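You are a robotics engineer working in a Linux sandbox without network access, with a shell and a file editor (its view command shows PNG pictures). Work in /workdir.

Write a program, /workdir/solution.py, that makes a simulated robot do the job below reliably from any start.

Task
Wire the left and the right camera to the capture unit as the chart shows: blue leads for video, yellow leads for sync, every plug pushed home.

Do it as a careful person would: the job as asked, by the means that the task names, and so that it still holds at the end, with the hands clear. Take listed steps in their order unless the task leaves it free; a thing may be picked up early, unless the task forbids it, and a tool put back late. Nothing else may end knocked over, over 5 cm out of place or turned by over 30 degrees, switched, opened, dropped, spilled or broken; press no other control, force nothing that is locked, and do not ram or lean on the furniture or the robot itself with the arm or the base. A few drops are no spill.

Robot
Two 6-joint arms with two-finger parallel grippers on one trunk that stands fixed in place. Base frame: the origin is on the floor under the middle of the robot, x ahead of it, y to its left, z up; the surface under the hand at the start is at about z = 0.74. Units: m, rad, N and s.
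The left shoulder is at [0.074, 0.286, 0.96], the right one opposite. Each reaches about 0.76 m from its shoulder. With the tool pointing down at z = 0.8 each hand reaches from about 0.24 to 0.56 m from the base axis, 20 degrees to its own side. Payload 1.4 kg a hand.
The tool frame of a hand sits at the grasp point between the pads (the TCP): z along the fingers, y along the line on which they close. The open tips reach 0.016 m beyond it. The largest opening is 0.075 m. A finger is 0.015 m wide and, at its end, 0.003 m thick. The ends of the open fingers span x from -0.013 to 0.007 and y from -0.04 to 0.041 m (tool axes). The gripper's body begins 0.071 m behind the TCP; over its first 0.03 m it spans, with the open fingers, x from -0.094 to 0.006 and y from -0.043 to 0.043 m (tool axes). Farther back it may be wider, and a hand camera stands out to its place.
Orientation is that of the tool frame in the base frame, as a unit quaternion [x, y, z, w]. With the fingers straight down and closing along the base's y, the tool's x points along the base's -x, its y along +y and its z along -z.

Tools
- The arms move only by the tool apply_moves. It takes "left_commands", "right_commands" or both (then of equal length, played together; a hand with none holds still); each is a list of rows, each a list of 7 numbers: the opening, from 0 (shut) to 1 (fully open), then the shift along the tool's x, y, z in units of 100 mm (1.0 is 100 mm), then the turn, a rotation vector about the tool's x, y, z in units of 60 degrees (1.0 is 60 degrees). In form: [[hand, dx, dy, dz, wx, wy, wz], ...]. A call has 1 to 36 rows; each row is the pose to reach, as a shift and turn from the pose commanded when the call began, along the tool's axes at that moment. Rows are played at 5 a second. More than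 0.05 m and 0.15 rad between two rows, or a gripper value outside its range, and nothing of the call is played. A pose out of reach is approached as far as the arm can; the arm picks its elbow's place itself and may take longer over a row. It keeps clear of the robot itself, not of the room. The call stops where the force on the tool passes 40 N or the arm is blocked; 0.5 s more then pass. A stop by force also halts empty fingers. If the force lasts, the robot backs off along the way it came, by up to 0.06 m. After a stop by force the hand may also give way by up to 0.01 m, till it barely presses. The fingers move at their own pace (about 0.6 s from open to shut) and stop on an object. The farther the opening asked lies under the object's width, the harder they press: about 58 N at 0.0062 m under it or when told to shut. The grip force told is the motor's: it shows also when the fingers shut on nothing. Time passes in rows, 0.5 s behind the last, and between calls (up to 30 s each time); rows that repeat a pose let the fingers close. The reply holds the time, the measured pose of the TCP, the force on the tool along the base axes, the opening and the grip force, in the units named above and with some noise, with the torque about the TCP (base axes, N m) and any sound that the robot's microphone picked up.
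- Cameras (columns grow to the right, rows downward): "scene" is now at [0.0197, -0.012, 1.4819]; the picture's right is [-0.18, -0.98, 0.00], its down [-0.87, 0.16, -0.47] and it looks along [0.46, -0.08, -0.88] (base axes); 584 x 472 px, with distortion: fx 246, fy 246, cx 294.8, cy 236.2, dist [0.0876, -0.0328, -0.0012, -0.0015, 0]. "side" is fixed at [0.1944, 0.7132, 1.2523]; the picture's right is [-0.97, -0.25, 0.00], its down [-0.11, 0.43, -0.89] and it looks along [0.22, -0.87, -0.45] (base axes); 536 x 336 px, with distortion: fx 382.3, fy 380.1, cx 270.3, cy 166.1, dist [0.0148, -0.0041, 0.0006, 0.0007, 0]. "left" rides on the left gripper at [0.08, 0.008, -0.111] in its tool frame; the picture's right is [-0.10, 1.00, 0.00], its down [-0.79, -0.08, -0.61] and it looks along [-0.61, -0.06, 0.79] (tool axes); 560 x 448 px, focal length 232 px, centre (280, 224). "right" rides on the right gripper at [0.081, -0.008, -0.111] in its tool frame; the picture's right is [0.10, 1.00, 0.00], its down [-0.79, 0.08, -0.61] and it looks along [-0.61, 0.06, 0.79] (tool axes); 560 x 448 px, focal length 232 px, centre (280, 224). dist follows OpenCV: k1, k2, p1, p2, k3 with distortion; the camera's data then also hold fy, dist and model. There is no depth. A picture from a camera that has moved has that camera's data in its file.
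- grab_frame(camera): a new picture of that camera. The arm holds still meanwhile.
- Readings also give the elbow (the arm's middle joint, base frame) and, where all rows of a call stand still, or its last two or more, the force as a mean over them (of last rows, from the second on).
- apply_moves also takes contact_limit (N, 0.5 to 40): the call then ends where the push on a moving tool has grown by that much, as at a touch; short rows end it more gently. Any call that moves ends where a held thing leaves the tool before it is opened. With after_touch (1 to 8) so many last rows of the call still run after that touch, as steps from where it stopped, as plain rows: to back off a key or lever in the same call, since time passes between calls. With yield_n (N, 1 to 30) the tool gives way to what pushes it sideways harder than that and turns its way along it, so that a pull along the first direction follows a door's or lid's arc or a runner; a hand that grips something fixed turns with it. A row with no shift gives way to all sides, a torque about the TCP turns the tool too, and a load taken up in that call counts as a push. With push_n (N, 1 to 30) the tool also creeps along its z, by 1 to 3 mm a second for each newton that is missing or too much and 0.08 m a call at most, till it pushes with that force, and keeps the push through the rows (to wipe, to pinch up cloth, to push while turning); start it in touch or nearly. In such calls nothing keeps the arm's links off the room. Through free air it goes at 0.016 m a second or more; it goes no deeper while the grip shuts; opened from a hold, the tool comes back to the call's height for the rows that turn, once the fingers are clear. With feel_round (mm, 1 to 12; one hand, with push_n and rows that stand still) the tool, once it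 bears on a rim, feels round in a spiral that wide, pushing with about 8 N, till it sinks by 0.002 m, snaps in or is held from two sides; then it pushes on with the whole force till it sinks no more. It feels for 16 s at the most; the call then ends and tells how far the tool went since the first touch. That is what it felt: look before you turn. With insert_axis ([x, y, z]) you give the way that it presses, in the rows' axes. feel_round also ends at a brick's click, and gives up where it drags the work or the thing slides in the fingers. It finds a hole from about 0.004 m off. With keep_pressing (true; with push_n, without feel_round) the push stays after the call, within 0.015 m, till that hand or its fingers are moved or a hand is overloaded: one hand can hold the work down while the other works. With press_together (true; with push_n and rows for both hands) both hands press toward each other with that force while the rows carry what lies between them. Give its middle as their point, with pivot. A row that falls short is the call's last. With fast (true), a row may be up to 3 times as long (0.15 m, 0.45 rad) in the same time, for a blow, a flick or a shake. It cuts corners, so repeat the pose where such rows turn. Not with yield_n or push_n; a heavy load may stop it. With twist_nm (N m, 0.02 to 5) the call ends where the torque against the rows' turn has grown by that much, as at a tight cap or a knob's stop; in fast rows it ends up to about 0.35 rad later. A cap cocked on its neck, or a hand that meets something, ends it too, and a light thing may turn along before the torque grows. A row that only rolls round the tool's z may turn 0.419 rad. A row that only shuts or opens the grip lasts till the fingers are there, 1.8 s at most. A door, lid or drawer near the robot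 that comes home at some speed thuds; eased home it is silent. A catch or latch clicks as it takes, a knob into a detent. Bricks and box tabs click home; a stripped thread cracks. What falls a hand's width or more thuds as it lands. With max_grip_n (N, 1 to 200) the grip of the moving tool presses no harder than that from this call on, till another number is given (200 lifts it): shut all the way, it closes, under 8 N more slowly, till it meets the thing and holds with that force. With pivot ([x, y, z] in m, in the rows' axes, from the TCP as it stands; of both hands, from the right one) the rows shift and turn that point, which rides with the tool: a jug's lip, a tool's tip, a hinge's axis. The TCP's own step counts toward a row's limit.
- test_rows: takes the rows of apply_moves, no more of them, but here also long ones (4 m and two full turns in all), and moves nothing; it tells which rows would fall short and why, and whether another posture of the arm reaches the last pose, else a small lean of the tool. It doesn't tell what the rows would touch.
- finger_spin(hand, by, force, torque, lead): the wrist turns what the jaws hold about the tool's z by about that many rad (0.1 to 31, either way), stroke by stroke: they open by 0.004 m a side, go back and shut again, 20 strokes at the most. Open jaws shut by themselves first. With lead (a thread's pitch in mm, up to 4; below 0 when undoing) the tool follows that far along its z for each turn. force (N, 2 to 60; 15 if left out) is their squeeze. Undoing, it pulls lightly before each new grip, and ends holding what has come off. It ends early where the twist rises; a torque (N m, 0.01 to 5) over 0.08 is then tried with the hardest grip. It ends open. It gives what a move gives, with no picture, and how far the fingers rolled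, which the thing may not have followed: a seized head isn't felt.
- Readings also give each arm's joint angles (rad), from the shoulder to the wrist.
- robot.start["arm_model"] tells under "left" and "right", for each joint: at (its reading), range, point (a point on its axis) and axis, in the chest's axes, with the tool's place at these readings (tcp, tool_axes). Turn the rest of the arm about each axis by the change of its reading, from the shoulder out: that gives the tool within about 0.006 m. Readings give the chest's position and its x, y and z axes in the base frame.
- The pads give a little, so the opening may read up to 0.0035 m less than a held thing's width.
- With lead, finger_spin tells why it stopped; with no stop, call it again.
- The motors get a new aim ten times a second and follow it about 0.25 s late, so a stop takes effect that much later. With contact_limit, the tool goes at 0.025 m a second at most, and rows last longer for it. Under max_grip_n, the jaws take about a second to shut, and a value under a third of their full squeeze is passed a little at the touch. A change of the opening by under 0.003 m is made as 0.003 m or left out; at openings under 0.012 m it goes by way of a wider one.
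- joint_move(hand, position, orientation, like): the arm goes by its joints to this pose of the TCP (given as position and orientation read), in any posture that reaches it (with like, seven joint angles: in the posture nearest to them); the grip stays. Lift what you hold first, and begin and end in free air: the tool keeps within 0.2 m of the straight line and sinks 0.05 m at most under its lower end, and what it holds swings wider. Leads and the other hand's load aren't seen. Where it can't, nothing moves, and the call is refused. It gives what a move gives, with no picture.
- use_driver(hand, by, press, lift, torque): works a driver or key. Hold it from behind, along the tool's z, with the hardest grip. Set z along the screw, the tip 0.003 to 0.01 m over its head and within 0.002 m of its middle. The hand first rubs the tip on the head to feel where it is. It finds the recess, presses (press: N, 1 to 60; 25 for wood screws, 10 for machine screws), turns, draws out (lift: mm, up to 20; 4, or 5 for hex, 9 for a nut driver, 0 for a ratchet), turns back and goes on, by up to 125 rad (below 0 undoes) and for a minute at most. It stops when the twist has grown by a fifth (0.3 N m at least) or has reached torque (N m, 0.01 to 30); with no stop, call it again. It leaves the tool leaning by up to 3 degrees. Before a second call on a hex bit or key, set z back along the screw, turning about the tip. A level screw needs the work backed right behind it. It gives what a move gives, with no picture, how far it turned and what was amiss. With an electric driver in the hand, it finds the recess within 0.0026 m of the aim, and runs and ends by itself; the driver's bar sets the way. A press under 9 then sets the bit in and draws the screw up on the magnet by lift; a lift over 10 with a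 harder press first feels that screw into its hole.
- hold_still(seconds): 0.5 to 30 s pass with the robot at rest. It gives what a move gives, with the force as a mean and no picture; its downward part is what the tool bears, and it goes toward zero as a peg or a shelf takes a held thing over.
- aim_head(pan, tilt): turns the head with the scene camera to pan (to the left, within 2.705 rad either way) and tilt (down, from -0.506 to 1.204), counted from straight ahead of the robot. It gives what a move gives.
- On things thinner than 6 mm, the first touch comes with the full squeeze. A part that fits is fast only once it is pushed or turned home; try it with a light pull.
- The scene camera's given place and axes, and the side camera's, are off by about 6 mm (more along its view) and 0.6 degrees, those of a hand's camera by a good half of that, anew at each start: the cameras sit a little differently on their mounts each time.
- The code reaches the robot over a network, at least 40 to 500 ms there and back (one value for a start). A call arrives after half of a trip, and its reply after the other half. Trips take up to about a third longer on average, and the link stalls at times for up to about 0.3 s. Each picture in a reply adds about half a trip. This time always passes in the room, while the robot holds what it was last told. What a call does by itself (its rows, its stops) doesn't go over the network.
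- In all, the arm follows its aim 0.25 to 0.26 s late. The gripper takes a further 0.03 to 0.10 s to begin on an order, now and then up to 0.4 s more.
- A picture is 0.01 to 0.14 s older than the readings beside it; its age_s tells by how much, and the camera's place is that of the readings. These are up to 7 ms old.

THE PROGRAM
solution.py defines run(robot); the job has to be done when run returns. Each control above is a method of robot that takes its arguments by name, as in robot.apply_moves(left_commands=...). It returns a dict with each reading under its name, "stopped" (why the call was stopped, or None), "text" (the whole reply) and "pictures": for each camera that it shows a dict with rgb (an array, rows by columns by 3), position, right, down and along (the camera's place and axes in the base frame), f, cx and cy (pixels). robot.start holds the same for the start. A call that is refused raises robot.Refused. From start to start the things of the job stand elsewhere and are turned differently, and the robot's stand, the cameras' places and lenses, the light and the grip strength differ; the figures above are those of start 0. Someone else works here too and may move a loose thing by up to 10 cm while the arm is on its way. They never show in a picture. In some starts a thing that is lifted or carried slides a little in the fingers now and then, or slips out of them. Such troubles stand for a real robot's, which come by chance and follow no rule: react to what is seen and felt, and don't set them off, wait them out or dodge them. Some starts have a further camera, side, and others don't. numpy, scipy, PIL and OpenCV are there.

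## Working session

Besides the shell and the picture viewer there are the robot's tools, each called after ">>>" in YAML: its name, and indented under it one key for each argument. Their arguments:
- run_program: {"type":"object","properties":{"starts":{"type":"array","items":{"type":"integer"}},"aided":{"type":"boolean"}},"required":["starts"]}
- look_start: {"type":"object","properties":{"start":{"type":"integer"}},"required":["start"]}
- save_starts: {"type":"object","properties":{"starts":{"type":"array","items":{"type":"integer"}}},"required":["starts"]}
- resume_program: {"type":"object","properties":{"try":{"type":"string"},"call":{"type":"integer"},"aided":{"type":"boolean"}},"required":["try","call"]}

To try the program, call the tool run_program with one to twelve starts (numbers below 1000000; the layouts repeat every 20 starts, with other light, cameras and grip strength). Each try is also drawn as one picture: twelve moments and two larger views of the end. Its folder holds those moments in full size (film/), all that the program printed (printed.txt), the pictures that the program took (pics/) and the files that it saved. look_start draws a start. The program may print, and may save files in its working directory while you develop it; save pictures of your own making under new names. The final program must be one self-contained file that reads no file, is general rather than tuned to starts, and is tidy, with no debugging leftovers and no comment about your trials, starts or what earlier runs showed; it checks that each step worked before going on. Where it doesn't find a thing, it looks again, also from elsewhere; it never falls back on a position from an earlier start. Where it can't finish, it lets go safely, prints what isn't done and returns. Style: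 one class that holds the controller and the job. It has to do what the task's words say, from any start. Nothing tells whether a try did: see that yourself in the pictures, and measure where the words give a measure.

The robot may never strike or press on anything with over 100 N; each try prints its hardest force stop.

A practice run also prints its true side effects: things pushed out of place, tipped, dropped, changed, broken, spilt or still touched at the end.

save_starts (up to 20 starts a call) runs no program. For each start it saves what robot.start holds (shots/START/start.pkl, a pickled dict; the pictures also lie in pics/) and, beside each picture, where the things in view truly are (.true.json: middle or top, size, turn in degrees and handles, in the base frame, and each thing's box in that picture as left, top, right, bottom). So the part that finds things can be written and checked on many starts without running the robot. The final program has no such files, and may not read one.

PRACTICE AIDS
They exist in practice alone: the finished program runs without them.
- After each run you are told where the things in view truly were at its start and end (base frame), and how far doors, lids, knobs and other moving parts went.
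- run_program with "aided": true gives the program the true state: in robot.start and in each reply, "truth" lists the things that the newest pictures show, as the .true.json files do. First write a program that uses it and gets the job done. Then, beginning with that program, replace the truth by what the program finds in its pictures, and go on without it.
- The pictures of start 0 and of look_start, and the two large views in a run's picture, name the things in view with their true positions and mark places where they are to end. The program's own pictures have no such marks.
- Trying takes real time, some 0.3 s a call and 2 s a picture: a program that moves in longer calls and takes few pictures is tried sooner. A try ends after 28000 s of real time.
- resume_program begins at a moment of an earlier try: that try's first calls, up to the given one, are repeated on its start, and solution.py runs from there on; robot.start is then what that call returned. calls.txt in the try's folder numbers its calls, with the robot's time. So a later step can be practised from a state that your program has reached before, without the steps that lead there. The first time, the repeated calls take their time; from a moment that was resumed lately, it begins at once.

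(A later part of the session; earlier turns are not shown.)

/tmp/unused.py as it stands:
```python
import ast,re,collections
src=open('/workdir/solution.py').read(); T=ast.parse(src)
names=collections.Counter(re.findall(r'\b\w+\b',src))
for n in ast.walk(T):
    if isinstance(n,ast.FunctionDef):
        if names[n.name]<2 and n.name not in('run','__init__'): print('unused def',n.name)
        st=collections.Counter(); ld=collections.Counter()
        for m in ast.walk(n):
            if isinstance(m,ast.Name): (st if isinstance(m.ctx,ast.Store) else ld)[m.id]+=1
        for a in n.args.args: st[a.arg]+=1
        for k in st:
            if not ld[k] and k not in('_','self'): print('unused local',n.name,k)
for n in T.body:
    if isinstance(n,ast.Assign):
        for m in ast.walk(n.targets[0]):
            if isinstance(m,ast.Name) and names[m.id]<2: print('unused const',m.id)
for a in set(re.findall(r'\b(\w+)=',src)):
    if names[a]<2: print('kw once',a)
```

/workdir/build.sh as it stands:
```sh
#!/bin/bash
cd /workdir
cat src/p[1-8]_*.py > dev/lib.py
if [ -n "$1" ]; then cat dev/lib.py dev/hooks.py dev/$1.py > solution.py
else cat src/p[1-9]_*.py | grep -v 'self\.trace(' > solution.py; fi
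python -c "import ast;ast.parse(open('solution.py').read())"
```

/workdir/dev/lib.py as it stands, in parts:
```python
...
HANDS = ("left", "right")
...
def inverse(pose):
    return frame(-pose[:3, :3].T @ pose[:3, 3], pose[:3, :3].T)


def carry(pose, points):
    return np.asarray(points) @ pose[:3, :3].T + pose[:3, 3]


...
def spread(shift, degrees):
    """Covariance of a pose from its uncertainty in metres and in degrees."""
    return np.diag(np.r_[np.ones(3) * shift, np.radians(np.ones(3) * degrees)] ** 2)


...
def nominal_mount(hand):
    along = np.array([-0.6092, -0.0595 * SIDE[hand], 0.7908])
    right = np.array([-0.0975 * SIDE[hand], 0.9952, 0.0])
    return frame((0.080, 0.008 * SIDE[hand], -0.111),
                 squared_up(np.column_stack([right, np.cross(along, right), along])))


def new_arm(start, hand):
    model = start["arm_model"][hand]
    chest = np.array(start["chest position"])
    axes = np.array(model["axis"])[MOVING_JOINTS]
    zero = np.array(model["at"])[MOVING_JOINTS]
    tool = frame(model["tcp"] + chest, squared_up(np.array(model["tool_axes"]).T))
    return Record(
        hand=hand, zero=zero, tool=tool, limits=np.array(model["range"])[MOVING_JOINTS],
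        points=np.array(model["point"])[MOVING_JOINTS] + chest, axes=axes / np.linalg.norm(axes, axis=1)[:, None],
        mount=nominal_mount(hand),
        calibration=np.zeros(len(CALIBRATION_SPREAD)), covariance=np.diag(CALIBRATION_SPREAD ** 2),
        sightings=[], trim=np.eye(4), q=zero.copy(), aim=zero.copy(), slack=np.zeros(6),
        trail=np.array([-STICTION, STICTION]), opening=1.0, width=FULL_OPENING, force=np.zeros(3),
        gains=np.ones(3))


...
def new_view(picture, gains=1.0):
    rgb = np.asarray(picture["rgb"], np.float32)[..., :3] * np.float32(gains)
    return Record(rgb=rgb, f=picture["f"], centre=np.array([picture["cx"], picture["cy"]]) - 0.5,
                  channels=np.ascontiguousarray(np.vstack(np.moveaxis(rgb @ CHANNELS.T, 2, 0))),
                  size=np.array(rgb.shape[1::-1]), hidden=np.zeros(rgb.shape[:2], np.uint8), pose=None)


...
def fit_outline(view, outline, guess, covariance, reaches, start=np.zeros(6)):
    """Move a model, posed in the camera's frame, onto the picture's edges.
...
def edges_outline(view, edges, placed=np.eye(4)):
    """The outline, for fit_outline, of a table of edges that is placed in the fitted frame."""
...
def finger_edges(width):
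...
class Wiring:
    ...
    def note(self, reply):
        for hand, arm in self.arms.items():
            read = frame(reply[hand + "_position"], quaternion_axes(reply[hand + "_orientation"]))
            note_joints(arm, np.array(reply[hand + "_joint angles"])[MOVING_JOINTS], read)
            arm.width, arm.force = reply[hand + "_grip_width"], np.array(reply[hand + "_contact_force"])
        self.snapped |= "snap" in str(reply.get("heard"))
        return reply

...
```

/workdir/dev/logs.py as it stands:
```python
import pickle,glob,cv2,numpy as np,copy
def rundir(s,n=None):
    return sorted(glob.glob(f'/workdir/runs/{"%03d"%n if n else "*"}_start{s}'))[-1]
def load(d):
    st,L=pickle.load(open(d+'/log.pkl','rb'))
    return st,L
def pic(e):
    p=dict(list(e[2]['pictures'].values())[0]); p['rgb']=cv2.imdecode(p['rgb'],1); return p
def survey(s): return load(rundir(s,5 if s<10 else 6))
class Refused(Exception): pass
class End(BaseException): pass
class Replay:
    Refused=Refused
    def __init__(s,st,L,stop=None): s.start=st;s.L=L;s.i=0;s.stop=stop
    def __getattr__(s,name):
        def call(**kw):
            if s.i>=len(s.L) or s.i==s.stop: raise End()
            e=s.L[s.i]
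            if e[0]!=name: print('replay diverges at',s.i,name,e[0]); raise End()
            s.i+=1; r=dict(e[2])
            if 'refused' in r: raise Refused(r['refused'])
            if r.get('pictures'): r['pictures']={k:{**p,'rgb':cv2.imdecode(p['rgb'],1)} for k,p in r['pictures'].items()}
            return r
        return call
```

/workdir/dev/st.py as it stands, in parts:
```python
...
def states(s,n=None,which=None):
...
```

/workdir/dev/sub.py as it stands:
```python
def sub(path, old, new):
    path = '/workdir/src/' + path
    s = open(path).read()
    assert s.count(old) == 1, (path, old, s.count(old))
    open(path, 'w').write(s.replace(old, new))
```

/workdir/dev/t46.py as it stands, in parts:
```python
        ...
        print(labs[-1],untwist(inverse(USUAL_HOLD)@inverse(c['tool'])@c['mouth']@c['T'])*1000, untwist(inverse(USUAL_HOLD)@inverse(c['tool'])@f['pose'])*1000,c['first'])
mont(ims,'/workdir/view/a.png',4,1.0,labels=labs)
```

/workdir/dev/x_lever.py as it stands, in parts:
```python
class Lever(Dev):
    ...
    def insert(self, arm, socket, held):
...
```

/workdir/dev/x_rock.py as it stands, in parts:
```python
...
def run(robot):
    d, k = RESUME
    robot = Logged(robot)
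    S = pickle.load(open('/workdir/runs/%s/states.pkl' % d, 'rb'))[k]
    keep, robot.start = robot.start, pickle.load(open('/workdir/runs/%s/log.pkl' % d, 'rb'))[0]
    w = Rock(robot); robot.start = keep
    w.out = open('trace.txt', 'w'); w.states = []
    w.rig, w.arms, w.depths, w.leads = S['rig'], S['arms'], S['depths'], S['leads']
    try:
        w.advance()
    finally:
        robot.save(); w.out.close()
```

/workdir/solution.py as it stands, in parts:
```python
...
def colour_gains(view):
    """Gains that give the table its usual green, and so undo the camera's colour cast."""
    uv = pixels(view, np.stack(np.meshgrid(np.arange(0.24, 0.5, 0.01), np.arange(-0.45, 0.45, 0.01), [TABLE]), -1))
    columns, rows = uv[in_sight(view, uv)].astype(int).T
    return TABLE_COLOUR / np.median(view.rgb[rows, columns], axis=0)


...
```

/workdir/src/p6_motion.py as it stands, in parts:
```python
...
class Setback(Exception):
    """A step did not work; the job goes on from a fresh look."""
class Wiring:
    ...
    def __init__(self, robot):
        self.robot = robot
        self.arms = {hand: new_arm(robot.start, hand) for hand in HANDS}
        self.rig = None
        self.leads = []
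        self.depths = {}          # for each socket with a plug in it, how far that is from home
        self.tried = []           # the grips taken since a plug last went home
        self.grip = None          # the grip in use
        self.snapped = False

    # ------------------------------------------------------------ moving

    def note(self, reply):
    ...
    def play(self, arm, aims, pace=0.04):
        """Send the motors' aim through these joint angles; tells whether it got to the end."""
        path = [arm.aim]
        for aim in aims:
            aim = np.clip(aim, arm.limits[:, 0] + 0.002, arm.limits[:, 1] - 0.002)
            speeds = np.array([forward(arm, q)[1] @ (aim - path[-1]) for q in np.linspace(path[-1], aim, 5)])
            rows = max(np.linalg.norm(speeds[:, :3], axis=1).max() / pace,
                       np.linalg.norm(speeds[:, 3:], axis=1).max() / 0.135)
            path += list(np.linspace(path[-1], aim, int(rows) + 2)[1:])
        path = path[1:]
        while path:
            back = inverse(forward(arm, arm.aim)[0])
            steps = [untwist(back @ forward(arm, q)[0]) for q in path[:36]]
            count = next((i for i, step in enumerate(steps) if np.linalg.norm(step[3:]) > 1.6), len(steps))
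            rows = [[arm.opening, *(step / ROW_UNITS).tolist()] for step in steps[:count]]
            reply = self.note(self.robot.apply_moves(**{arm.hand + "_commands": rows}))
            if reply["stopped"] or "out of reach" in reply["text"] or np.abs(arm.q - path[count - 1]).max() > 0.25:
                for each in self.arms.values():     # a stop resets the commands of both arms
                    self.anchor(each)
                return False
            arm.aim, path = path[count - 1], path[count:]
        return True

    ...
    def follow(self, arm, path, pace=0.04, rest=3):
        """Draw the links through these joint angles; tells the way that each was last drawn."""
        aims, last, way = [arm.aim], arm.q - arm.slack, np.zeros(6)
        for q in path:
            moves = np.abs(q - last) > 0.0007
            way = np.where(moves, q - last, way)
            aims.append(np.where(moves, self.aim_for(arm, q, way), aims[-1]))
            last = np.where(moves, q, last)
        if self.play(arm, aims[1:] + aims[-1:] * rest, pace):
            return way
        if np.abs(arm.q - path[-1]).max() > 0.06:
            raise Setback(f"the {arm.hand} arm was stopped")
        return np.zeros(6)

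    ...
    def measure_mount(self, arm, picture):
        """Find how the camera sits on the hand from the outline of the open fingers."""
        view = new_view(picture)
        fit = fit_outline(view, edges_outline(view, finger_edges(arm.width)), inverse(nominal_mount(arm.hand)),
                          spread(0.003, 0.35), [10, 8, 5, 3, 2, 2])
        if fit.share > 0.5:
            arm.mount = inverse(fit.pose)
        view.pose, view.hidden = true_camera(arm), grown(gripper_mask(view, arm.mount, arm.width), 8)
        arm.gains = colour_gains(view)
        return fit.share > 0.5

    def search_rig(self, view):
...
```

```bash
cd /workdir; for s in 41 43 51; do echo "== $s"; grep -E "SURVEY|PLUG IN|SHIFT|SETBACK|UNPLUG" runs/029_start$s/trace.txt | cut -c1-190; done; cat dev/stops.py
```

```text
== 41
26 SURVEY 0 0 c9 byinf pp | 0 c17 byinf pp | 1 c22 by35 pp | 1 c17 by35 pp []
26 PLUG IN 0.27 ('camera', 'left', 0) left (-10, 35, 0) 0.0336 [452. 368. 747.] 90.0
59 SURVEY 1 0 c18 byinf pS | 0 c8 byinf pp | 1 c22 by40 pp | 1 c21 by40 pp [-0.5]
59 SHIFT 0.12 ('unit', 'left', 0) right 0 (0, 35, 10) 0.0252 [ 467.7 -108.8  747. ] -66.0 [-26.4  10.1   0.    0.    0.    0. ]
81 SURVEY 2 0 c18 byinf pS | 0 c9 byinf pp | 1 c22 by32 pp | 1 c19 by32 pp [-0.5]
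81 PLUG IN -0.7 ('unit', 'left', 0) right (0, 35, 0) 0.0312 [443.7 -98.8 747. ] -66.0
92 SETBACK the right arm was stopped
103 SURVEY 3 0 c9 byinf pp | 0 c18 byinf pS | 1 c19 by39 pp | 1 c22 by39 pp [-0.4]
103 SHIFT 0.52 ('unit', 'left', 0) right 0 (0, 10, 10) 0.0252 [ 465.  -108.1  747. ] -60.0 [ -34.2  -19.     0.     0.     0.  -261.8]
125 SURVEY 4 0 c9 byinf pp | 0 c18 byinf pS | 1 c22 by37 pp | 1 c23 by37 pp [-0.5]
125 PLUG IN -0.55 ('unit', 'left', 0) right (0, 35, 0) 0.0312 [ 430.3 -129.3  747. ] -72.0
140 SETBACK the plug has slid in the fingers
153 SURVEY 5 0 c8 byinf pp | 0 c19 byinf pS | 1 c22 by38 pp | 1 c22 by38 pp [-0.5]
153 PLUG IN -0.13 ('unit', 'left', 0) left (0, 35, 0) 0.0312 [ 428.3 -127.3  747. ] -72.0
181 SURVEY 6 0 c9 by71 pp | 0 c13 by71 SS | 1 c32 by25 pp | 1 c18 by25 pp [-0.3 -0.2]
181 PLUG IN 0.77 ('camera', 'right', 1) right (10, 35, 0) 0.0308 [ 368.5 -271.9  747. ] -96.0
213 SURVEY 7 0 c9 byinf pp | 0 c14 byinf SS | 1 c33 by24 pp | 1 c20 by24 pS [-0.4 -0.2 -0.5]
213 PLUG IN -0.7 ('unit', 'right', 1) left (0, 35, 0) 0.0284 [404.3 211.3 747. ] 72.0
246 SURVEY 8 0 c9 byinf pp | 0 c24 byinf SS | 1 c22 by42 pp | 1 c23 by42 SS [-0.5 -0.2 -0.4 -0.2]
246 PLUG IN 1.42 ('camera', 'left', 1) left (0, 35, 0) 0.0284 [310. 344. 747.] 90.0
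276 SURVEY 9 0 c9 by87 pp | 0 c29 by87 SS | 1 c26 by38 pS | 1 c25 by38 SS [-0.4 -0.3 -0.6 -0.6 -0.4]
276 PLUG IN -0.6 ('unit', 'left', 1) left (0, 35, 0) 0.0284 [ 310. -174.  747.] -90.0
305 SURVEY 10 0 c9 byinf pp | 0 c26 byinf SS | 1 c23 by55 SS | 1 c15 by55 SS [-0.6  0.1 -0.8 -0.2 -0.5 -0.3]
305 SHIFT 2.83 ('camera', 'right', 0) right 0 (180, 35, 0) 0.0312 [ 258. -160.  747.] -90.0 [ 45.1   1.4   0.    0.    0.  523.6]
329 SURVEY 11 0 c9 byinf pp | 0 c25 byinf SS | 1 c24 by51 SS | 1 c15 by51 SS [-0.6 -0.2 -0.6 -0.2 -0.6 -0.3]
329 PLUG IN 2.04 ('camera', 'right', 0) right (0, 35, 0) 0.0312 [ 301.7 -162.8  747. ] -66.0
357 SURVEY 12 0 c20 by57 pS | 0 c25 by57 SS | 1 c26 by56 SS | 1 c15 by56 SS [-0.4 -0.1 -0.6 -0.6 -0.2 -0.4 -0.3]
357 PLUG IN -0.59 ('unit', 'right', 0) right (0, 35, 0) 0.0312 [244.5 197.9 747. ] 96.0
393 SURVEY 13 0 c15 by53 SS | 0 c23 by53 SS | 1 c29 by54 SS | 1 c17 by54 SS [-0.4  0.5 -0.7 -0.2 -0.6 -0.4 -0.5 -0.3]
== 43
26 SURVEY 0 0 c7 byinf pp | 0 c13 byinf pp | 1 c15 by60 pp | 1 c17 by60 pp []
26 PLUG IN 0.56 ('camera', 'left', 1) left (-10, 35, 0) 0.0308 [376.5 263.9 747. ] 96.0
55 SURVEY 1 0 c7 byinf pp | 0 c14 byinf pp | 1 c13 by49 pp | 1 c21 by49 pS [-0.5]
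55 PLUG IN -0.61 ('unit', 'left', 1) right (10, 35, 0) 0.0308 [ 414.5 -251.9  747. ] -96.0
88 SURVEY 2 0 c6 by36 pp | 0 c23 by36 pp | 1 c14 by53 pp | 1 c16 by53 SS [-0.7 -0.2]
88 PLUG IN 1.14 ('camera', 'left', 0) left (0, 35, 0) 0.0312 [430.2 219.3 747. ] 54.0
116 SURVEY 3 0 c6 by46 pp | 0 c20 by46 pS | 1 c9 by55 pp | 1 c17 by55 SS [-0.4 -0.6 -0.2]
116 PLUG IN -0.61 ('unit', 'left', 0) right (10, 35, 0) 0.0336 [ 318.9 -245.7  747. ] -78.0
126 SETBACK the right arm was stopped
137 SURVEY 4 0 c7 byinf pp | 0 c20 byinf pS | 1 c9 by52 pp | 1 c16 by52 SS [-0.5 -0.7 -0.2]
137 PLUG IN -0.55 ('unit', 'left', 0) right (0, 35, 0) 0.0312 [ 338.3 -245.3  747. ] -72.0
165 SURVEY 5 0 c7 by68 pp | 0 c17 by68 SS | 1 c8 by51 pp | 1 c15 by51 SS [-0.3 -0.2 -0.6 -0.2]
165 SHIFT 2.46 ('camera', 'right', 1) right 0 (0, 35, -10) 0.0224 [ 245.1 -437.7  747. ] -102.0 [39.1 -8.3  0.   0.   0.   0. ]
188 SURVEY 6 0 c6 by88 pp | 0 c17 by88 SS | 1 c10 by52 pp | 1 c15 by52 SS [-0.3 -0.1 -0.6 -0.3]
188 PLUG IN 1.48 ('camera', 'right', 1) right (0, 35, 0) 0.0284 [ 281.1 -447.7  747. ] -102.0
219 SURVEY 7 0 c7 byinf pp | 0 c15 byinf SS | 1 c18 by102 pS | 1 c15 by102 SS [-0.  -0.1 -0.6 -0.3 -0.5]
219 SHIFT 0.38 ('unit', 'right', 1) right 0 (0, 35, 0) 0.0204 [274.  52. 747.] 90.0 [ 82.7   0.3   0.   -0.    0.  261.8]
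235 SETBACK the fingers do not land beside the plug
247 SURVEY 8 0 c7 by77 pp | 0 c15 by77 SS | 1 c17 by103 pS | 1 c15 by103 SS [-0.4 -0.1 -0.5 -0.2 -0.6]
247 SHIFT 0.76 ('unit', 'right', 1) left 0 (180, 35, 0) 0.0204 [274.  50. 747.] 90.0 [ 77.3  -0.3   0.    0.    0.  261.8]
274 SURVEY 9 0 c7 by83 pp | 0 c16 by83 SS | 1 c19 by54 pS | 1 c15 by54 SS [-0.4 -0.  -0.6 -0.3 -0.5]
274 PLUG IN -0.68 ('unit', 'right', 1) right (0, 35, 0) 0.0284 [356.9  43.7 747. ] 78.0
305 SURVEY 10 0 c7 by80 pp | 0 c16 by80 SS | 1 c10 by143 SS | 1 c16 by143 SS [-0.4 -0.3 -0.6 -0.2 -0.6 -0.2]
305 SHIFT 3.08 ('camera', 'right', 0) right 0 (0, 10, -18) 0.0252 [ 230. -362.  747.] -90.0 [ 40. -20.   0.   0.   0.   0.]
335 SURVEY 11 0 c7 by81 pp | 0 c14 by81 SS | 1 c10 by130 SS | 1 c16 by130 SS [-0.4 -0.3 -0.6 -0.3 -0.6 -0.2]
335 PLUG IN 1.88 ('camera', 'right', 0) right (0, 35, 0) 0.0312 [ 266. -390.  747.] -90.0
365 SURVEY 12 0 c14 by107 pS | 0 c15 by107 SS | 1 c11 by137 SS | 1 c16 by137 SS [-0.4 -0.2 -0.5 -0.6 -0.2 -0.7 -0.3]
365 SHIFT 0.17 ('unit', 'right', 0) left 0 (180, 35, -10) 0.0252 [225.1  43.7 747. ] 102.0 [121.5   5.4   0.    0.   -0.   -0. ]
387 SURVEY 13 0 c18 by101 pS | 0 c14 by101 SS | 1 c11 byinf SS | 1 c16 byinf SS [-0.4 -0.1 -0.3 -0.4 -0.3 -0.7 -0.4]
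387 PLUG IN -0.68 ('unit', 'right', 0) right (0, 35, 0) 0.0312 [354.9  53.7 747. ] 78.0
415 SURVEY 14 0 c11 by114 SS | 0 c15 by114 SS | 1 c11 by116 SS | 1 c17 by116 SS [-0.3 -0.1 -0.4 -0.1 -0.5 -0.  -0.6 -0.4]
== 51
26 SURVEY 0 0 c16 byinf pp | 0 c7 byinf pp | 1 c12 by3 pp | 1 c12 by3 pp []
26 PLUG IN 0.32 ('camera', 'right', 0) right (0, 35, 0) 0.0312 [ 372.5 -439.9  747. ] -96.0
70 SURVEY 1 0 c20 byinf pS | 0 c7 byinf pp | 1 c16 by2 pp | 1 c10 by2 pp [-0.4]
70 SHIFT 0.17 ('unit', 'right', 0) left 0 (0, 10, -10) 0.0252 [494.3  45.3 747. ] 72.0 [-57.1  18.5   0.    0.   -0.   -0. ]
91 SURVEY 2 0 c6 byinf pp | 0 c26 byinf pS | 1 c21 by2 pp | 1 c11 by2 pp [-0.4]
91 PLUG IN -0.67 ('unit', 'right', 0) right (0, 35, 0) 0.0312 [435.5  67.9 747. ] 84.0
120 SURVEY 3 0 c7 byinf pp | 0 c17 byinf SS | 1 c25 by9 pp | 1 c17 by9 pp [-0.4 -0.2]
120 PLUG IN 0.64 ('camera', 'left', 1) left (0, 35, 0) 0.0284 [431.5 235.9 747. ] 84.0
153 SURVEY 4 0 c7 byinf pp | 0 c20 byinf SS | 1 c16 by8 pp | 1 c24 by8 pS [-0.4 -0.1 -0.6]
153 SHIFT 0.44 ('unit', 'left', 1) right 0 (0, 35, 0) 0.0204 [ 365.5 -295.9  747. ] -84.0 [-39.8  -4.2   0.    0.    0.    0. ]
172 SETBACK the fingers did not close on the plug as they should
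183 SURVEY 5 0 c7 byinf pp | 0 c20 byinf SS | 1 c26 by11 pS | 1 c19 by11 pp [-0.3 -0.1 -0.7]
183 SHIFT 0.81 ('unit', 'left', 1) right 0 (0, 10, 0) 0.0204 [ 358.9 -299.7  747. ] -78.0 [-39.1  -8.3   0.    0.   -0.   -0. ]
205 SURVEY 6 0 c7 by84 pp | 0 c12 by84 SS | 1 c15 by15 pp | 1 c17 by15 pS [-0.4 -0.1 -0.7]
205 PLUG IN -0.7 ('unit', 'left', 1) right (0, 35, 0) 0.0284 [ 317.5 -309.9  747. ] -84.0
234 SURVEY 7 0 c6 byinf pp | 0 c11 byinf SS | 1 c14 by35 pp | 1 c13 by35 SS [-0.3 -0.1 -0.7 -0.4]
234 PLUG IN 1.28 ('camera', 'right', 1) right (0, 35, 0) 0.0284 [ 415.7 -314.8  747. ] -66.0
262 SURVEY 8 0 c6 by78 pp | 0 c20 by78 SS | 1 c16 by44 pS | 1 c11 by44 SS [-0.3 -0.1 -0.7 -0.4 -0.6]
262 SHIFT 0.77 ('unit', 'right', 1) right 0 (0, 35, 0) 0.0204 [314.  76. 747.] 90.0 [ 80. -20.   0.   0.   0.   0.]
292 SURVEY 9 0 c6 byinf pp | 0 c28 byinf SS | 1 c25 by27 pS | 1 c14 by27 SS [-0.3 -0.1 -0.7 -0.5 -0.7]
292 PLUG IN -0.68 ('unit', 'right', 1) right (0, 35, 0) 0.0284 [398.9  53.7 747. ] 78.0
320 SURVEY 10 0 c6 byinf pp | 0 c13 byinf SS | 1 c11 by21 SS | 1 c15 by21 SS [-0.3 -0.1 -0.6 -0.3 -0.7 -0.2]
320 SHIFT 3.01 ('camera', 'left', 0) right 0 (0, 35, 10) 0.0252 [230.5  75.9 747. ] 96.0 [  69.3   28.4    0.    -0.    -0.  -785.4]
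342 SURVEY 11 0 c8 by66 pp | 0 c14 by66 SS | 1 c10 by21 SS | 1 c14 by21 SS [-0.3 -0.  -0.7 -0.4 -0.7 -0.3]
342 PLUG IN 2.09 ('camera', 'left', 0) left (-10, 35, 0) 0.0336 [317.  100.1 747. ] 60.0
357 SETBACK the left arm was stopped
368 SURVEY 12 0 c8 byinf pp | 0 c14 byinf SS | 1 c10 by22 SS | 1 c15 by22 SS [-0.3 -0.1 -0.7 -0.4 -0.8 -0.2]
368 PLUG IN 2.59 ('camera', 'left', 0) left (-10, 35, 0) 0.0336 [317.  100.1 747. ] 60.0
383 SETBACK the left arm was stopped
394 SURVEY 13 0 c8 byinf pp | 0 c13 byinf SS | 1 c10 by21 SS | 1 c15 by21 SS [-0.2 -0.1 -0.6 -0.3 -0.6 -0.3]
394 SHIFT 2.9 ('camera', 'left', 0) left 0 (0, 10, 0) 0.0312 [317.  100.1 747. ] 60.0 [  19.4   35.1    0.     0.     0.  -261.8]
416 SURVEY 14 0 c9 by95 pp | 0 c14 by95 SS | 1 c10 by20 SS | 1 c14 by20 SS [-0.3 -0.1 -0.7 -0.2 -0.8 -0.4]
416 PLUG IN 2.15 ('camera', 'left', 0) left (0, 35, 0) 0.0312 [338.2 135.3 747. ] 54.0
444 SURVEY 15 0 c15 by79 pS | 0 c14 by79 SS | 1 c10 by21 SS | 1 c14 by21 SS [-0.5 -0.3 -0.1 -0.7 -0.3 -0.7 -0.3]
444 SHIFT 0.05 ('unit', 'left', 0) right 0 (0, 10, 0) 0.0312 [ 250.5 -245.9  747. ] -96.0 [138.5 -14.7   0.   -0.   -0.  261.8]
467 SURVEY 16 0 c27 by24 pS | 0 c13 by24 SS | 1 c12 by21 SS | 1 c16 by21 SS [-0.4 -0.2 -0.1 -0.7 -0.3 -0.7 -0.3]
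467 PLUG IN -0.7 ('unit', 'left', 0) right (0, 35, 0) 0.0312 [ 393.7 -258.8  747. ] -66.0
498 SURVEY 17 0 c13 by113 SS | 0 c13 by113 SS | 1 c12 by21 SS | 1 c16 by21 SS [-0.3 -0.1 -0.3 -0.  -0.7 -0.3 -0.7 -0.2]
import sys,glob; sys.path.insert(0,'/workdir/dev')
from logs import *
for n in sys.argv[1:]:
  for d in sorted(glob.glob(f'/workdir/runs/{int(n):03d}_*')):
    st,L=load(d)
    for i,(name,kw,r) in enumerate(L):
        t=r.get('text','')
        if r.get('stopped') or 'refused' in r or 'out of reach' in t:
            h='left' if 'left_commands' in kw or kw.get('hand')=='left' else 'right'
            print(d.split('/')[-1],i,name,h,r.get('stopped'),r.get('refused'),r.get(h+'_position'),r.get(h+'_contact_force'),[l[:150] for l in t.split('\n') if 'reach' in l or 'body' in l][:2])
        if r.get('heard') and any(w in str(r['heard']) for w in ('thud','crack','knock')): print(d.split('/')[-1],i,'HEARD',r['heard'])
```

```bash
cd /workdir/dev && python stops.py 29 | cut -c1-420; sed -n '/^81 PLUG/,/^92 /p' ../runs/029_start41/trace.txt; sed -n '/^116 PLUG/,/^126 /p' ../runs/029_start43/trace.txt; sed -n '/^342 PLUG/,/^357 /p' ../runs/029_start51/trace.txt
```

```text
029_start41 89 apply_moves right stopped in row 7 (right hand): the held thing left the tool; the commanded pose is now the measured one None [0.4183, -0.0605, 0.8764] [-1.2, -0.7, -1.3] []
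029_start41 89 HEARD thud
029_start43 123 apply_moves right stopped in row 6 (right hand): the held thing left the tool; the commanded pose is now the measured one None [0.3118, -0.1919, 0.8835] [-0.1, -1.0, -0.1] []
029_start43 123 HEARD thud
029_start45 43 apply_moves left stopped in row 10 (left hand): the arm was blocked; the commanded pose is now the measured one None [0.5024, 0.3093, 0.8002] [-1.2, -1.0, 2.8] []
029_start45 46 apply_moves left stopped in row 10 (left hand): the arm was blocked; the commanded pose is now the measured one None [0.5064, 0.3094, 0.8017] [-1.3, -0.3, 1.5] []
029_start51 349 apply_moves left None None [0.288, 0.0702, 0.766] [0.2, 0.4, 2.3] ["left hand out of reach, approached as far as the arm can: row 12 (row 12: the arm would meet the robot's body; short by 0.004 m and 0.0 rad)"]
029_start51 354 apply_moves left None None [0.2869, 0.0679, 0.7885] [0.3, 0.0, 2.2] ["left hand out of reach, approached as far as the arm can: row 6 (row 6: the arm would meet the robot's body; short by 0.007 m and 0.035 rad)"]
029_start51 375 apply_moves left None None [0.2875, 0.0723, 0.7632] [-0.1, -0.2, 2.1] ["left hand out of reach, approached as far as the arm can: row 13 (row 13: the arm would meet the robot's body; short by 0.006 m and 0.035 rad)"]
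029_start51 380 apply_moves left None None [0.2857, 0.0694, 0.7904] [-0.7, 1.5, 1.7] ["left hand out of reach, approached as far as the arm can: row 6 (row 6: the arm would meet the robot's body; short by 0.006 m and 0.0 rad)"]
81 PLUG IN -0.7 ('unit', 'left', 0) right (0, 35, 0) 0.0312 [443.7 -98.8 747. ] -66.0
85 hover 61 0.9683 [ -1.5  -2.7  -3.1 -13.4  71.6  35.2]
86 touch 0.003 [ 2.  -0.9 -1.3 -0.4 -8.5 -4.1] [ 0.7 -1.1  1.8]
87 touch 0.006 [ 1.9 -0.7 -1.5 -0.7 -7.5 -0.7] [-0.4 -1.7  4.9]
88 down 56 0.9655 [ 2.3  1.5 -1.5]
89 shut 0.015
92 SETBACK the right arm was stopped
116 PLUG IN -0.61 ('unit', 'left', 0) right (10, 35, 0) 0.0336 [ 318.9 -245.7  747. ] -78.0
120 hover 65 1.0 [-1.3  2.9 -1.3 -2.  10.2  6.4]
121 touch 0.003 [-2.5 -1.4  0.5 -6.3  4.2  3.3] [-1.3  0.6  7.6]
122 down 52 1.0 [ 2.4 -3.   0.5]
123 shut 0.0151
126 SETBACK the right arm was stopped
342 PLUG IN 2.09 ('camera', 'left', 0) left (-10, 35, 0) 0.0336 [317.  100.1 747. ] 60.0
346 hover 66 0.9706 [-1.5 -0.6 -0.5 12.2 15.7 -7. ]
347 touch 0.003 [ 0.   1.2  2.1  0.2 -1.6  2.6] [-0.7  0.7  7.5]
348 down 45 0.6923 [4.4 0.8 2.1]
352 touch 0.003 [1.4 1.9 6.3 3.6 3.5 6.2] [-0.7  0.1  0.1]
353 down 45 0.6818 [ 7.9 -3.   6.3]
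357 SETBACK the left arm was stopped
```

```bash
cd /workdir && ls shots | head -50 | tr '\n' ' '; ls shots/0 shots/0/pics; python - <<'EOF'
import json,glob
f=sorted(glob.glob('/workdir/shots/0/pics/*scene*.true.json'))[0]
print(open(f).read()[:2500])
EOF
ls view | head -50; ls runs/029_start40 runs/029_start40/pics | head -40
```

```text
0 1 10 11 12 13 14 15 16 17 18 19 2 3 4 5 6 7 8 9 shots/0:
pics
start.pkl

shots/0/pics:
000_left.json
000_left.png
000_left.true.json
000_right.json
000_right.png
000_right.true.json
000_scene.json
000_scene.png
000_scene.true.json
000_side.json
000_side.png
000_side.true.json
{"time_s": 0.0, "things": [{"name": "video lead", "centre": [0.243, -0.04, 0.743], "corners": [[0.224, -0.264, 0.747], [0.261, 0.184, 0.747], [0.261, 0.184, 0.747], [0.224, -0.264, 0.747]], "top_z": 0.747, "box": [217, 274, 363, 290]}, {"name": "video plug", "centre": [0.263, 0.208, 0.747], "size": [0.016, 0.014, 0.051], "yaw": -5.0, "tilt": 90, "foot_top_z": [0.74, 0.754], "box": [199, 286, 217, 293]}, {"name": "video plug", "centre": [0.222, -0.288, 0.747], "size": [0.016, 0.014, 0.051], "yaw": 175.0, "tilt": 90, "foot_top_z": [0.74, 0.754], "box": [362, 270, 379, 278]}, {"name": "sync lead", "centre": [0.395, -0.036, 0.743], "corners": [[0.421, -0.271, 0.747], [0.421, -0.271, 0.747], [0.369, 0.199, 0.747], [0.369, 0.199, 0.747]], "top_z": 0.747, "box": [211, 220, 347, 258]}, {"name": "sync plug", "centre": [0.367, 0.223, 0.747], "size": [0.014, 0.014, 0.052], "yaw": 4.0, "tilt": 90, "foot_top_z": [0.74, 0.754], "box": [194, 255, 211, 262]}, {"name": "sync plug", "centre": [0.423, -0.295, 0.747], "size": [0.014, 0.014, 0.052], "yaw": -175.0, "tilt": 90, "foot_top_z": [0.74, 0.754], "box": [347, 216, 361, 222]}, {"name": "video lead", "centre": [0.325, -0.03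, 0.743], "corners": [[0.317, -0.255, 0.747], [0.332, 0.195, 0.747], [0.332, 0.195, 0.747], [0.317, -0.255, 0.747]], "top_z": 0.747, "box": [213, 247, 351, 268]}, {"name": "video plug", "centre": [0.333, 0.219, 0.747], "size": [0.016, 0.014, 0.051], "yaw": -2.0, "tilt": 90, "foot_top_z": [0.74, 0.754], "box": [196, 265, 213, 272]}, {"name": "video plug", "centre": [0.316, -0.278, 0.747], "size": [0.016, 0.014, 0.051], "yaw": 178.0, "tilt": 90, "foot_top_z": [0.74, 0.754], "box": [351, 244, 367, 250]}, {"name": "sync lead", "centre": [0.401, -0.11, 0.746], "corners": [[0.401, -0.347, 0.747], [0.401, -0.347, 0.747], [0.41, 0.127, 0.747], [0.41, 0.127, 0.747]], "top_z": 0.749, "box": [233, 222, 370, 243]}, {"name": "sync plug", "centre": [0.411, 0.151, 0.747], "size": [0.014, 0.014, 0.052], "yaw": 177.0, "tilt": 90, "foot_top_z": [0.739, 0.755]}, {"name": "sync plug", "centre": [0.401, -0.371, 0.747], "size": [0.014, 0.014, 0.052], "yaw": 1.0, "tilt": 91, "foot_top_z": [0.739, 0.756], "box": [370, 219, 385, 223]}]}
a.png
b.png
runs/029_start40:
calls.txt
film
film.png
log.pkl
map00.png
map01.png
map02.png
map03.png
map04.png
map05.png
map06.png
map07.png
map08.png
map09.png
map10.png
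map11.png
pics
printed.txt
solution.py
states.pkl
trace.txt

runs/029_start40/pics:
000_left.json
000_left.png
000_right.json
000_right.png
000_scene.json
000_scene.png
000_side.json
000_side.png
008_left.json
008_left.png
010_left.json
010_left.png
013_left.json
013_left.png
017_right.json
017_right.png
```

View /workdir/runs/029_start50/film.png

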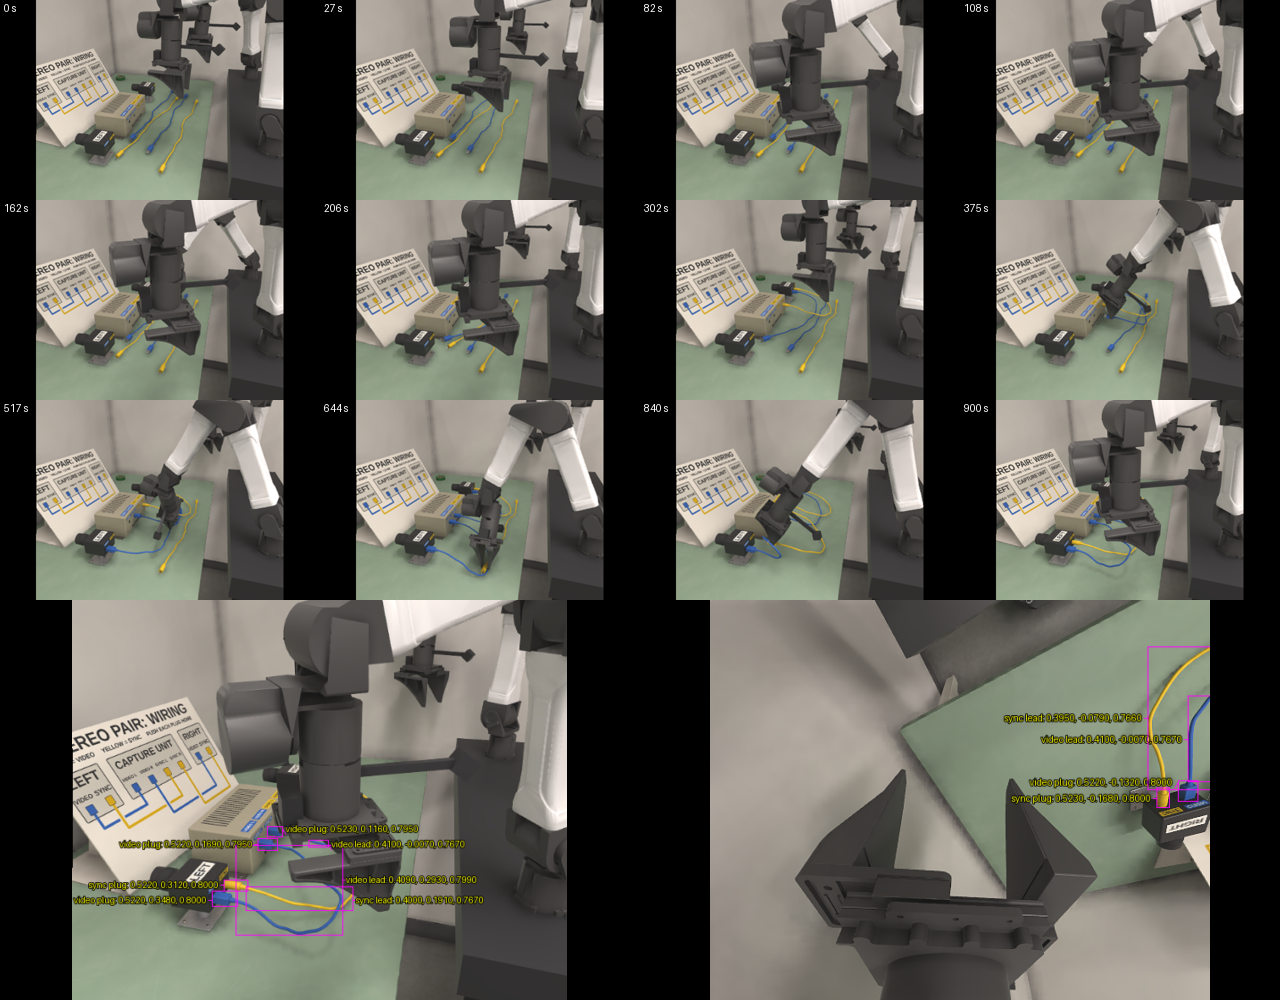

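```bash
cd /workdir && python - <<'EOF'
import cv2, json, numpy as np, glob, pickle, sys
sys.path.insert(0,'dev')
from lib import *
tiles=[]
for s in range(32,52):
    d=glob.glob(f'runs/02[89]_start{s}')[0]
    st=pickle.load(open(d+'/states.pkl','rb'))
    rig=st[0]['rig']
    im=cv2.imread(d+'/pics/000_scene.png'); j=json.load(open(d+'/pics/000_scene.json'))
    # the survey picture of each hand that looks farthest ahead
    S,L=pickle.load(open(d+'/log.pkl','rb'))
    row=[]
    R=np.array([j['right'],j['down'],j['along']]); p=np.array(j['position'])
    c=carry(rig,[0.2,0,0.09]); v=R@(c-p); u=v[:2]/v[2]*j.get('fx',j.get('f'))+[j['cx'],j['cy']]
    t=cv2.getRectSubPix(im,(160,90),tuple(map(float,u)))
    t=cv2.resize(t,None,fx=2.4,fy=2.4,interpolation=cv2.INTER_CUBIC)
    cv2.putText(t,str(s%20),(4,20),0,0.7,(0,0,255),2)
    tiles.append(t)
cv2.imwrite('view/a.png',np.vstack([np.hstack(tiles[i:i+4]) for i in range(0,20,4)]))
EOF
```

```text
(no output)
```

View /workdir/view/a.png

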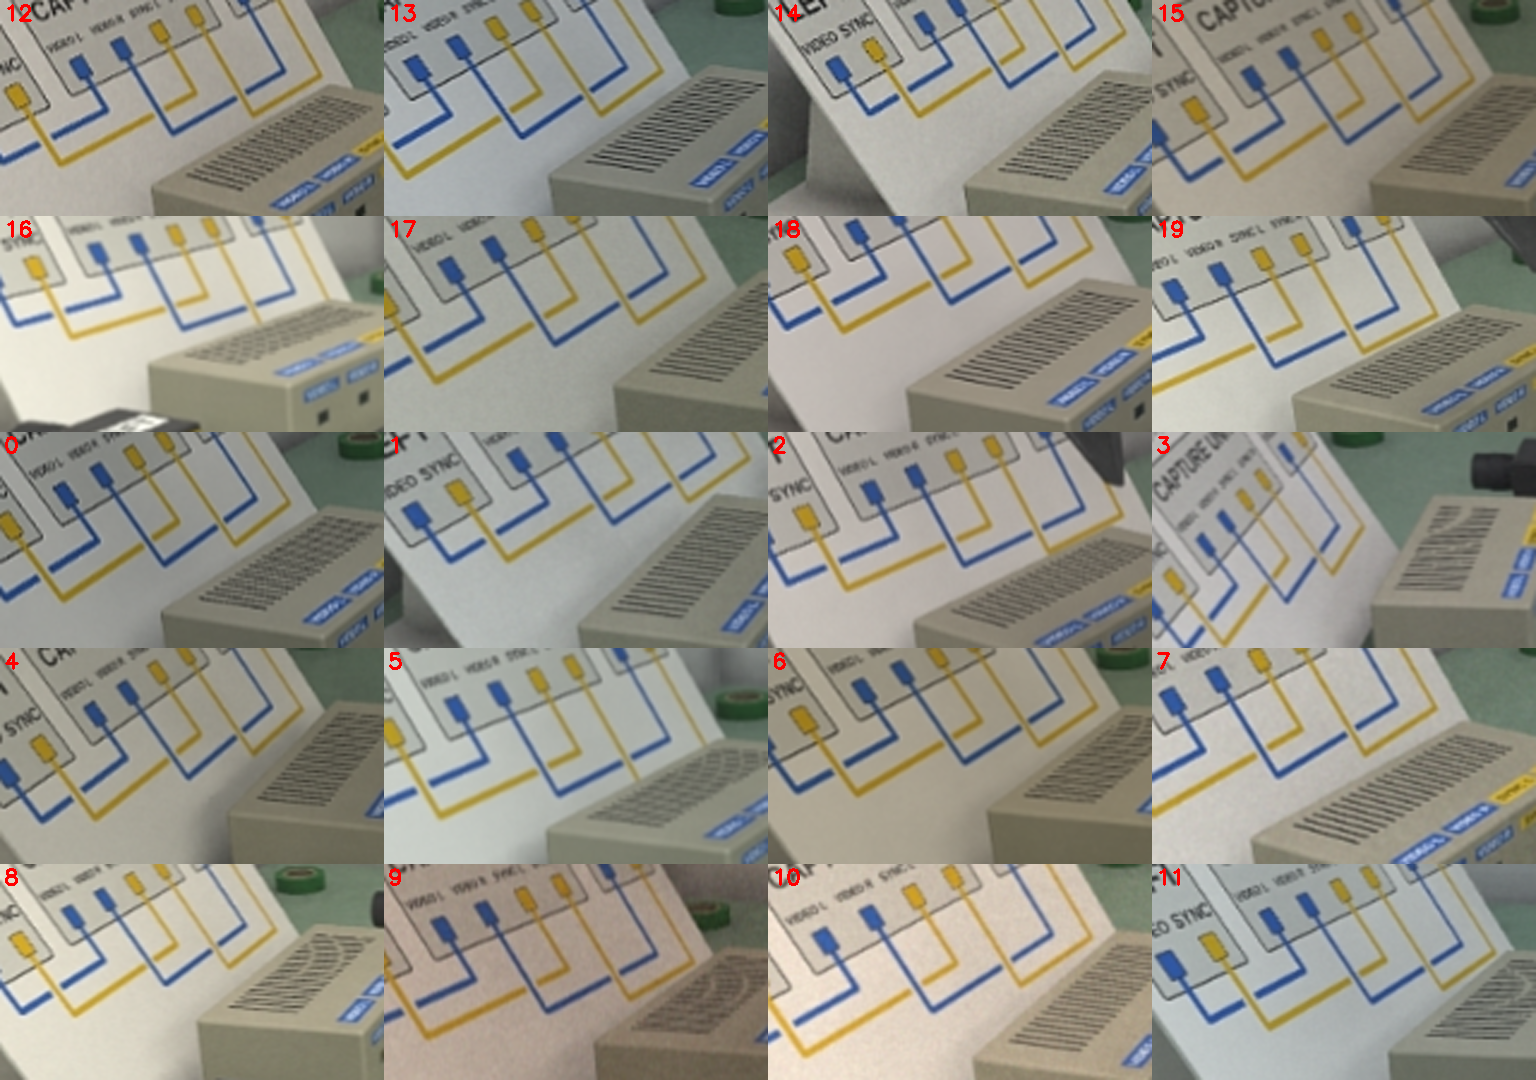

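```bash
cd /workdir/dev && python - <<'EOF'
from sub import sub
sub('p6_motion.py', '''        self.snapped = False

    # ------------------------------------------------------------ moving
''', '''        self.snapped = False      # whether a plug was heard to snap home
        self.stop = None          # why a move last fell short

    # ------------------------------------------------------------ moving
''')
sub('p6_motion.py', '''                for each in self.arms.values():     # a stop resets the commands of both arms
''', '''                self.stop = str(reply["stopped"] or "a pose is out of reach").split(";")[0]
                for each in self.arms.values():     # a stop resets the commands of both arms
''')
sub('p6_motion.py', '''raise Setback(f"the {arm.hand} arm was stopped")''', '''raise Setback(f"the {arm.hand} arm's move fell short: {self.stop}")''')
EOF
cd /workdir; ./build.sh; awk 'length>120 {print FNR": "length}' solution.py; python /tmp/unused.py | grep -v "kw once"; grep -n "trace\|truth\|open(\|pickle" solution.py; grep -n "^# ----" -B3 solution.py | head -70; wc -l solution.py; cat runs/029_start40/pics/000_scene.json | head -c 900
```

```text
32:    return axis * np.arctan2(sine, (np.trace(matrix) - 1) / 2) / max(sine, 1e-12)
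1035:        blur = view.f * np.sqrt(np.trace(covariance[:3, :3]) / 0.2 ** 2 + np.trace(covariance[3:, 3:]))
19-FULL_OPENING = 0.075
20-
21-
22:# ---------------------------------------------------------------- geometry
--
101-    return np.diag(np.r_[np.ones(3) * shift, np.radians(np.ones(3) * degrees)] ** 2)
102-
103-
104:# ---------------------------------------------------------------- one arm
--
228-        arm.calibration = arm.calibration + arm.covariance @ pull
229-    arm.trim = inverse(modelled_camera(arm, q, arm.calibration)) @ camera
230-
231:# ---------------------------------------------------------------- pictures
--
399-    return np.vstack(rows)
400-
401-
402:# ---------------------------------------------------------------- the rig
--
481-
482-
483-
484:# ---------------------------------------------------------------- the leads
--
624-    return other if other.share > 0.8 and other.score > 1.25 * fit.score else fit
625-
626-
627:# ---------------------------------------------------------------- which plugs belong together
--
751-    return list(pairs[0])
752-
753-
754:# ---------------------------------------------------------------- grips
--
837-    return lead.path if end is lead.ends[0] else lead.path[::-1]
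838-
839-
840:# ---------------------------------------------------------------- the job
1547 solution.py
{"position": [0.0462, 0.6885, 1.2111], "right": [-0.9461, -0.324, 0.0], "down": [-0.1289, 0.3764, -0.9174], "along": [0.2972, -0.8679, -0.3979], "f": 538.2, "cx": 294.8, "cy": 236.2, "fy": 538.2, "dist": [0.0876, -0.0328, -0.0012, -0.0015, 0], "model": "radial", "age_s": 0.076}
```

```bash
cd /workdir && python - <<'EOF'
import re
for f in ['p2_vision.py','p3_leads.py','p4_trace.py','p5_grips.py','p6_motion.py','p9_run.py']:
    s=open('src/'+f).read()
    open('src/'+f,'w').write('\n\n'+s.strip('\n')+'\n')
for f in ['p7_handling.py','p8_plan.py']:
    s=open('src/'+f).read()
    open('src/'+f,'w').write('\n'+s.strip('\n')+'\n')
s=open('src/p1_geometry.py').read(); open('src/p1_geometry.py','w').write(s.strip('\n')+'\n')
EOF
./build.sh; python - <<'EOF'
s=open('/workdir/solution.py').read()
print('\n\n\n\n' in s, [l for l in s.split('\n') if l!=l.rstrip()], s.count('\n'))
import re
print(len(re.findall(r'\n\n\n# ----',s)), len(re.findall(r'\n# ----',s)))
EOF
cp solution.py dev/final_candidate_a.py; md5sum solution.py; sed -n '/def touch_down/,/def landing/p;/    def push(/,/def sight_sockets/p;/def work/,$p' solution.py
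```

```text
False [] 1547
8 8
84def1d4ed85d5148e253a08efbf2c6a  solution.py
    def touch_down(self, arm, pose):
        """Lower the fingertips till something stops them; tells how far above the pose that was."""
        for depth in (0.003, 0.006, 0.009):
            self.creep(arm, shifted(pose, -Z * depth), 0.003)
            low = (carry(true_tool(arm), FINGER_TIP) - carry(pose, FINGER_TIP))[2]
            if low + depth > 0.0025 or arm.force[2] > 9:
                break
        if arm.force[2] > 9:
            self.play(arm, [(arm.q + arm.aim) / 2])
        arm.trim = arm.trim @ inverse(true_camera(arm)) @ shifted(true_camera(arm), -Z * min(low, 0.004))
        return low

    def landing(self, grip, plug):
    def push(self, socket, depth, force, dip=0, swing=0):
        """Push or pull the held plug toward a depth. A push acts a little low, which keeps the plug level."""
        mouth = self.socket_pose(socket)
        rocked = mouth @ frame(0, rotation(np.radians([0, dip, swing]))) @ inverse(mouth) @ self.hand_at(socket, depth)
        self.press(self.grip.arm, rocked, mouth[:3, 3] - Z * np.clip(0.0003 * force, 0, 0.006), force * mouth[:3, 0])

    def sight_sockets(self):
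    def work(self):
        self.note(self.robot.start)
        for arm in self.arms.values():
            self.measure_mount(arm, self.robot.start["pictures"][arm.hand])
        ready, setbacks = False, 0
        for _ in range(ROUNDS):
            try:
                if not ready:
                    self.get_ready()
                    ready = True
                self.survey(SURVEY_SHIFTS[setbacks % len(SURVEY_SHIFTS)])
                if len(self.depths) == len(SOCKETS) and not self.faults():
                    break
                self.advance()
                self.grip, setbacks = None, 0
            except (Setback, self.robot.Refused) as setback:
                print("Setback:", setback)
                setbacks += self.grip is None
                self.let_go()
        for arm in self.inner_first():
            with suppress(Setback, self.robot.Refused):
                self.park(arm)
        for socket in SOCKETS:
            if socket not in self.depths or socket in self.faults():
                print("Not done:", socket_name(socket), "is not wired as the chart shows")


def run(robot):
    Wiring(robot).work()
```

```bash
cd /workdir/dev && python - <<'EOF'
import glob, pickle, numpy as np
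from lib import *
out=[]
for d in sorted(glob.glob('/workdir/runs/0[12][4-9]_start*')):
    try: S,L=pickle.load(open(d+'/log.pkl','rb'))
    except Exception as e: continue
    if S.get('time',0)>0 or 'arm_model' not in S: continue
    for h in HANDS:
        v=new_view(S['pictures'][h])
        f=fit_outline(v, edges_outline(v, finger_edges(S[h+'_grip_width'])), inverse(nominal_mount(h)), spread(0.003,0.35),[10,8,5,3,2,2])
        out.append((round(f.share,2),f.hits,d.split('/')[-1],h))
print(len(out),sorted(set(out))[:10])
EOF
```

```text
110 [(0.73, 95, '029_start49', 'right'), (0.75, 97, '026_start22', 'left'), (0.75, 97, '028_start22', 'left'), (0.75, 97, '029_start41', 'right'), (0.76, 99, '024_start18', 'left'), (0.78, 102, '029_start46', 'right'), (0.79, 103, '028_start39', 'right'), (0.79, 103, '029_start40', 'right'), (0.8, 104, '014_start1', 'right'), (0.8, 104, '015_start13', 'right')]
```

```bash
cd /workdir/dev && python - <<'EOF'
from sub import sub
sub('p6_motion.py', '''        arm.gains = colour_gains(view)
        return fit.share > 0.5
''', '''        arm.gains = colour_gains(view)
''')
sub('p6_motion.py', '''"""Find how the camera sits on the hand from the outline of the open fingers."""''', '''"""Refine how the camera sits on the hand by the outline of the open fingers, and balance its colours."""''')
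EOF
cd /workdir; ./build.sh; awk 'length>120 {print FNR": "length}' solution.py; cp solution.py dev/final_candidate_a.py; md5sum solution.py
```

```text
4ef458b4bcf7fe9219b7f3fac8a6a1c9  solution.py
```

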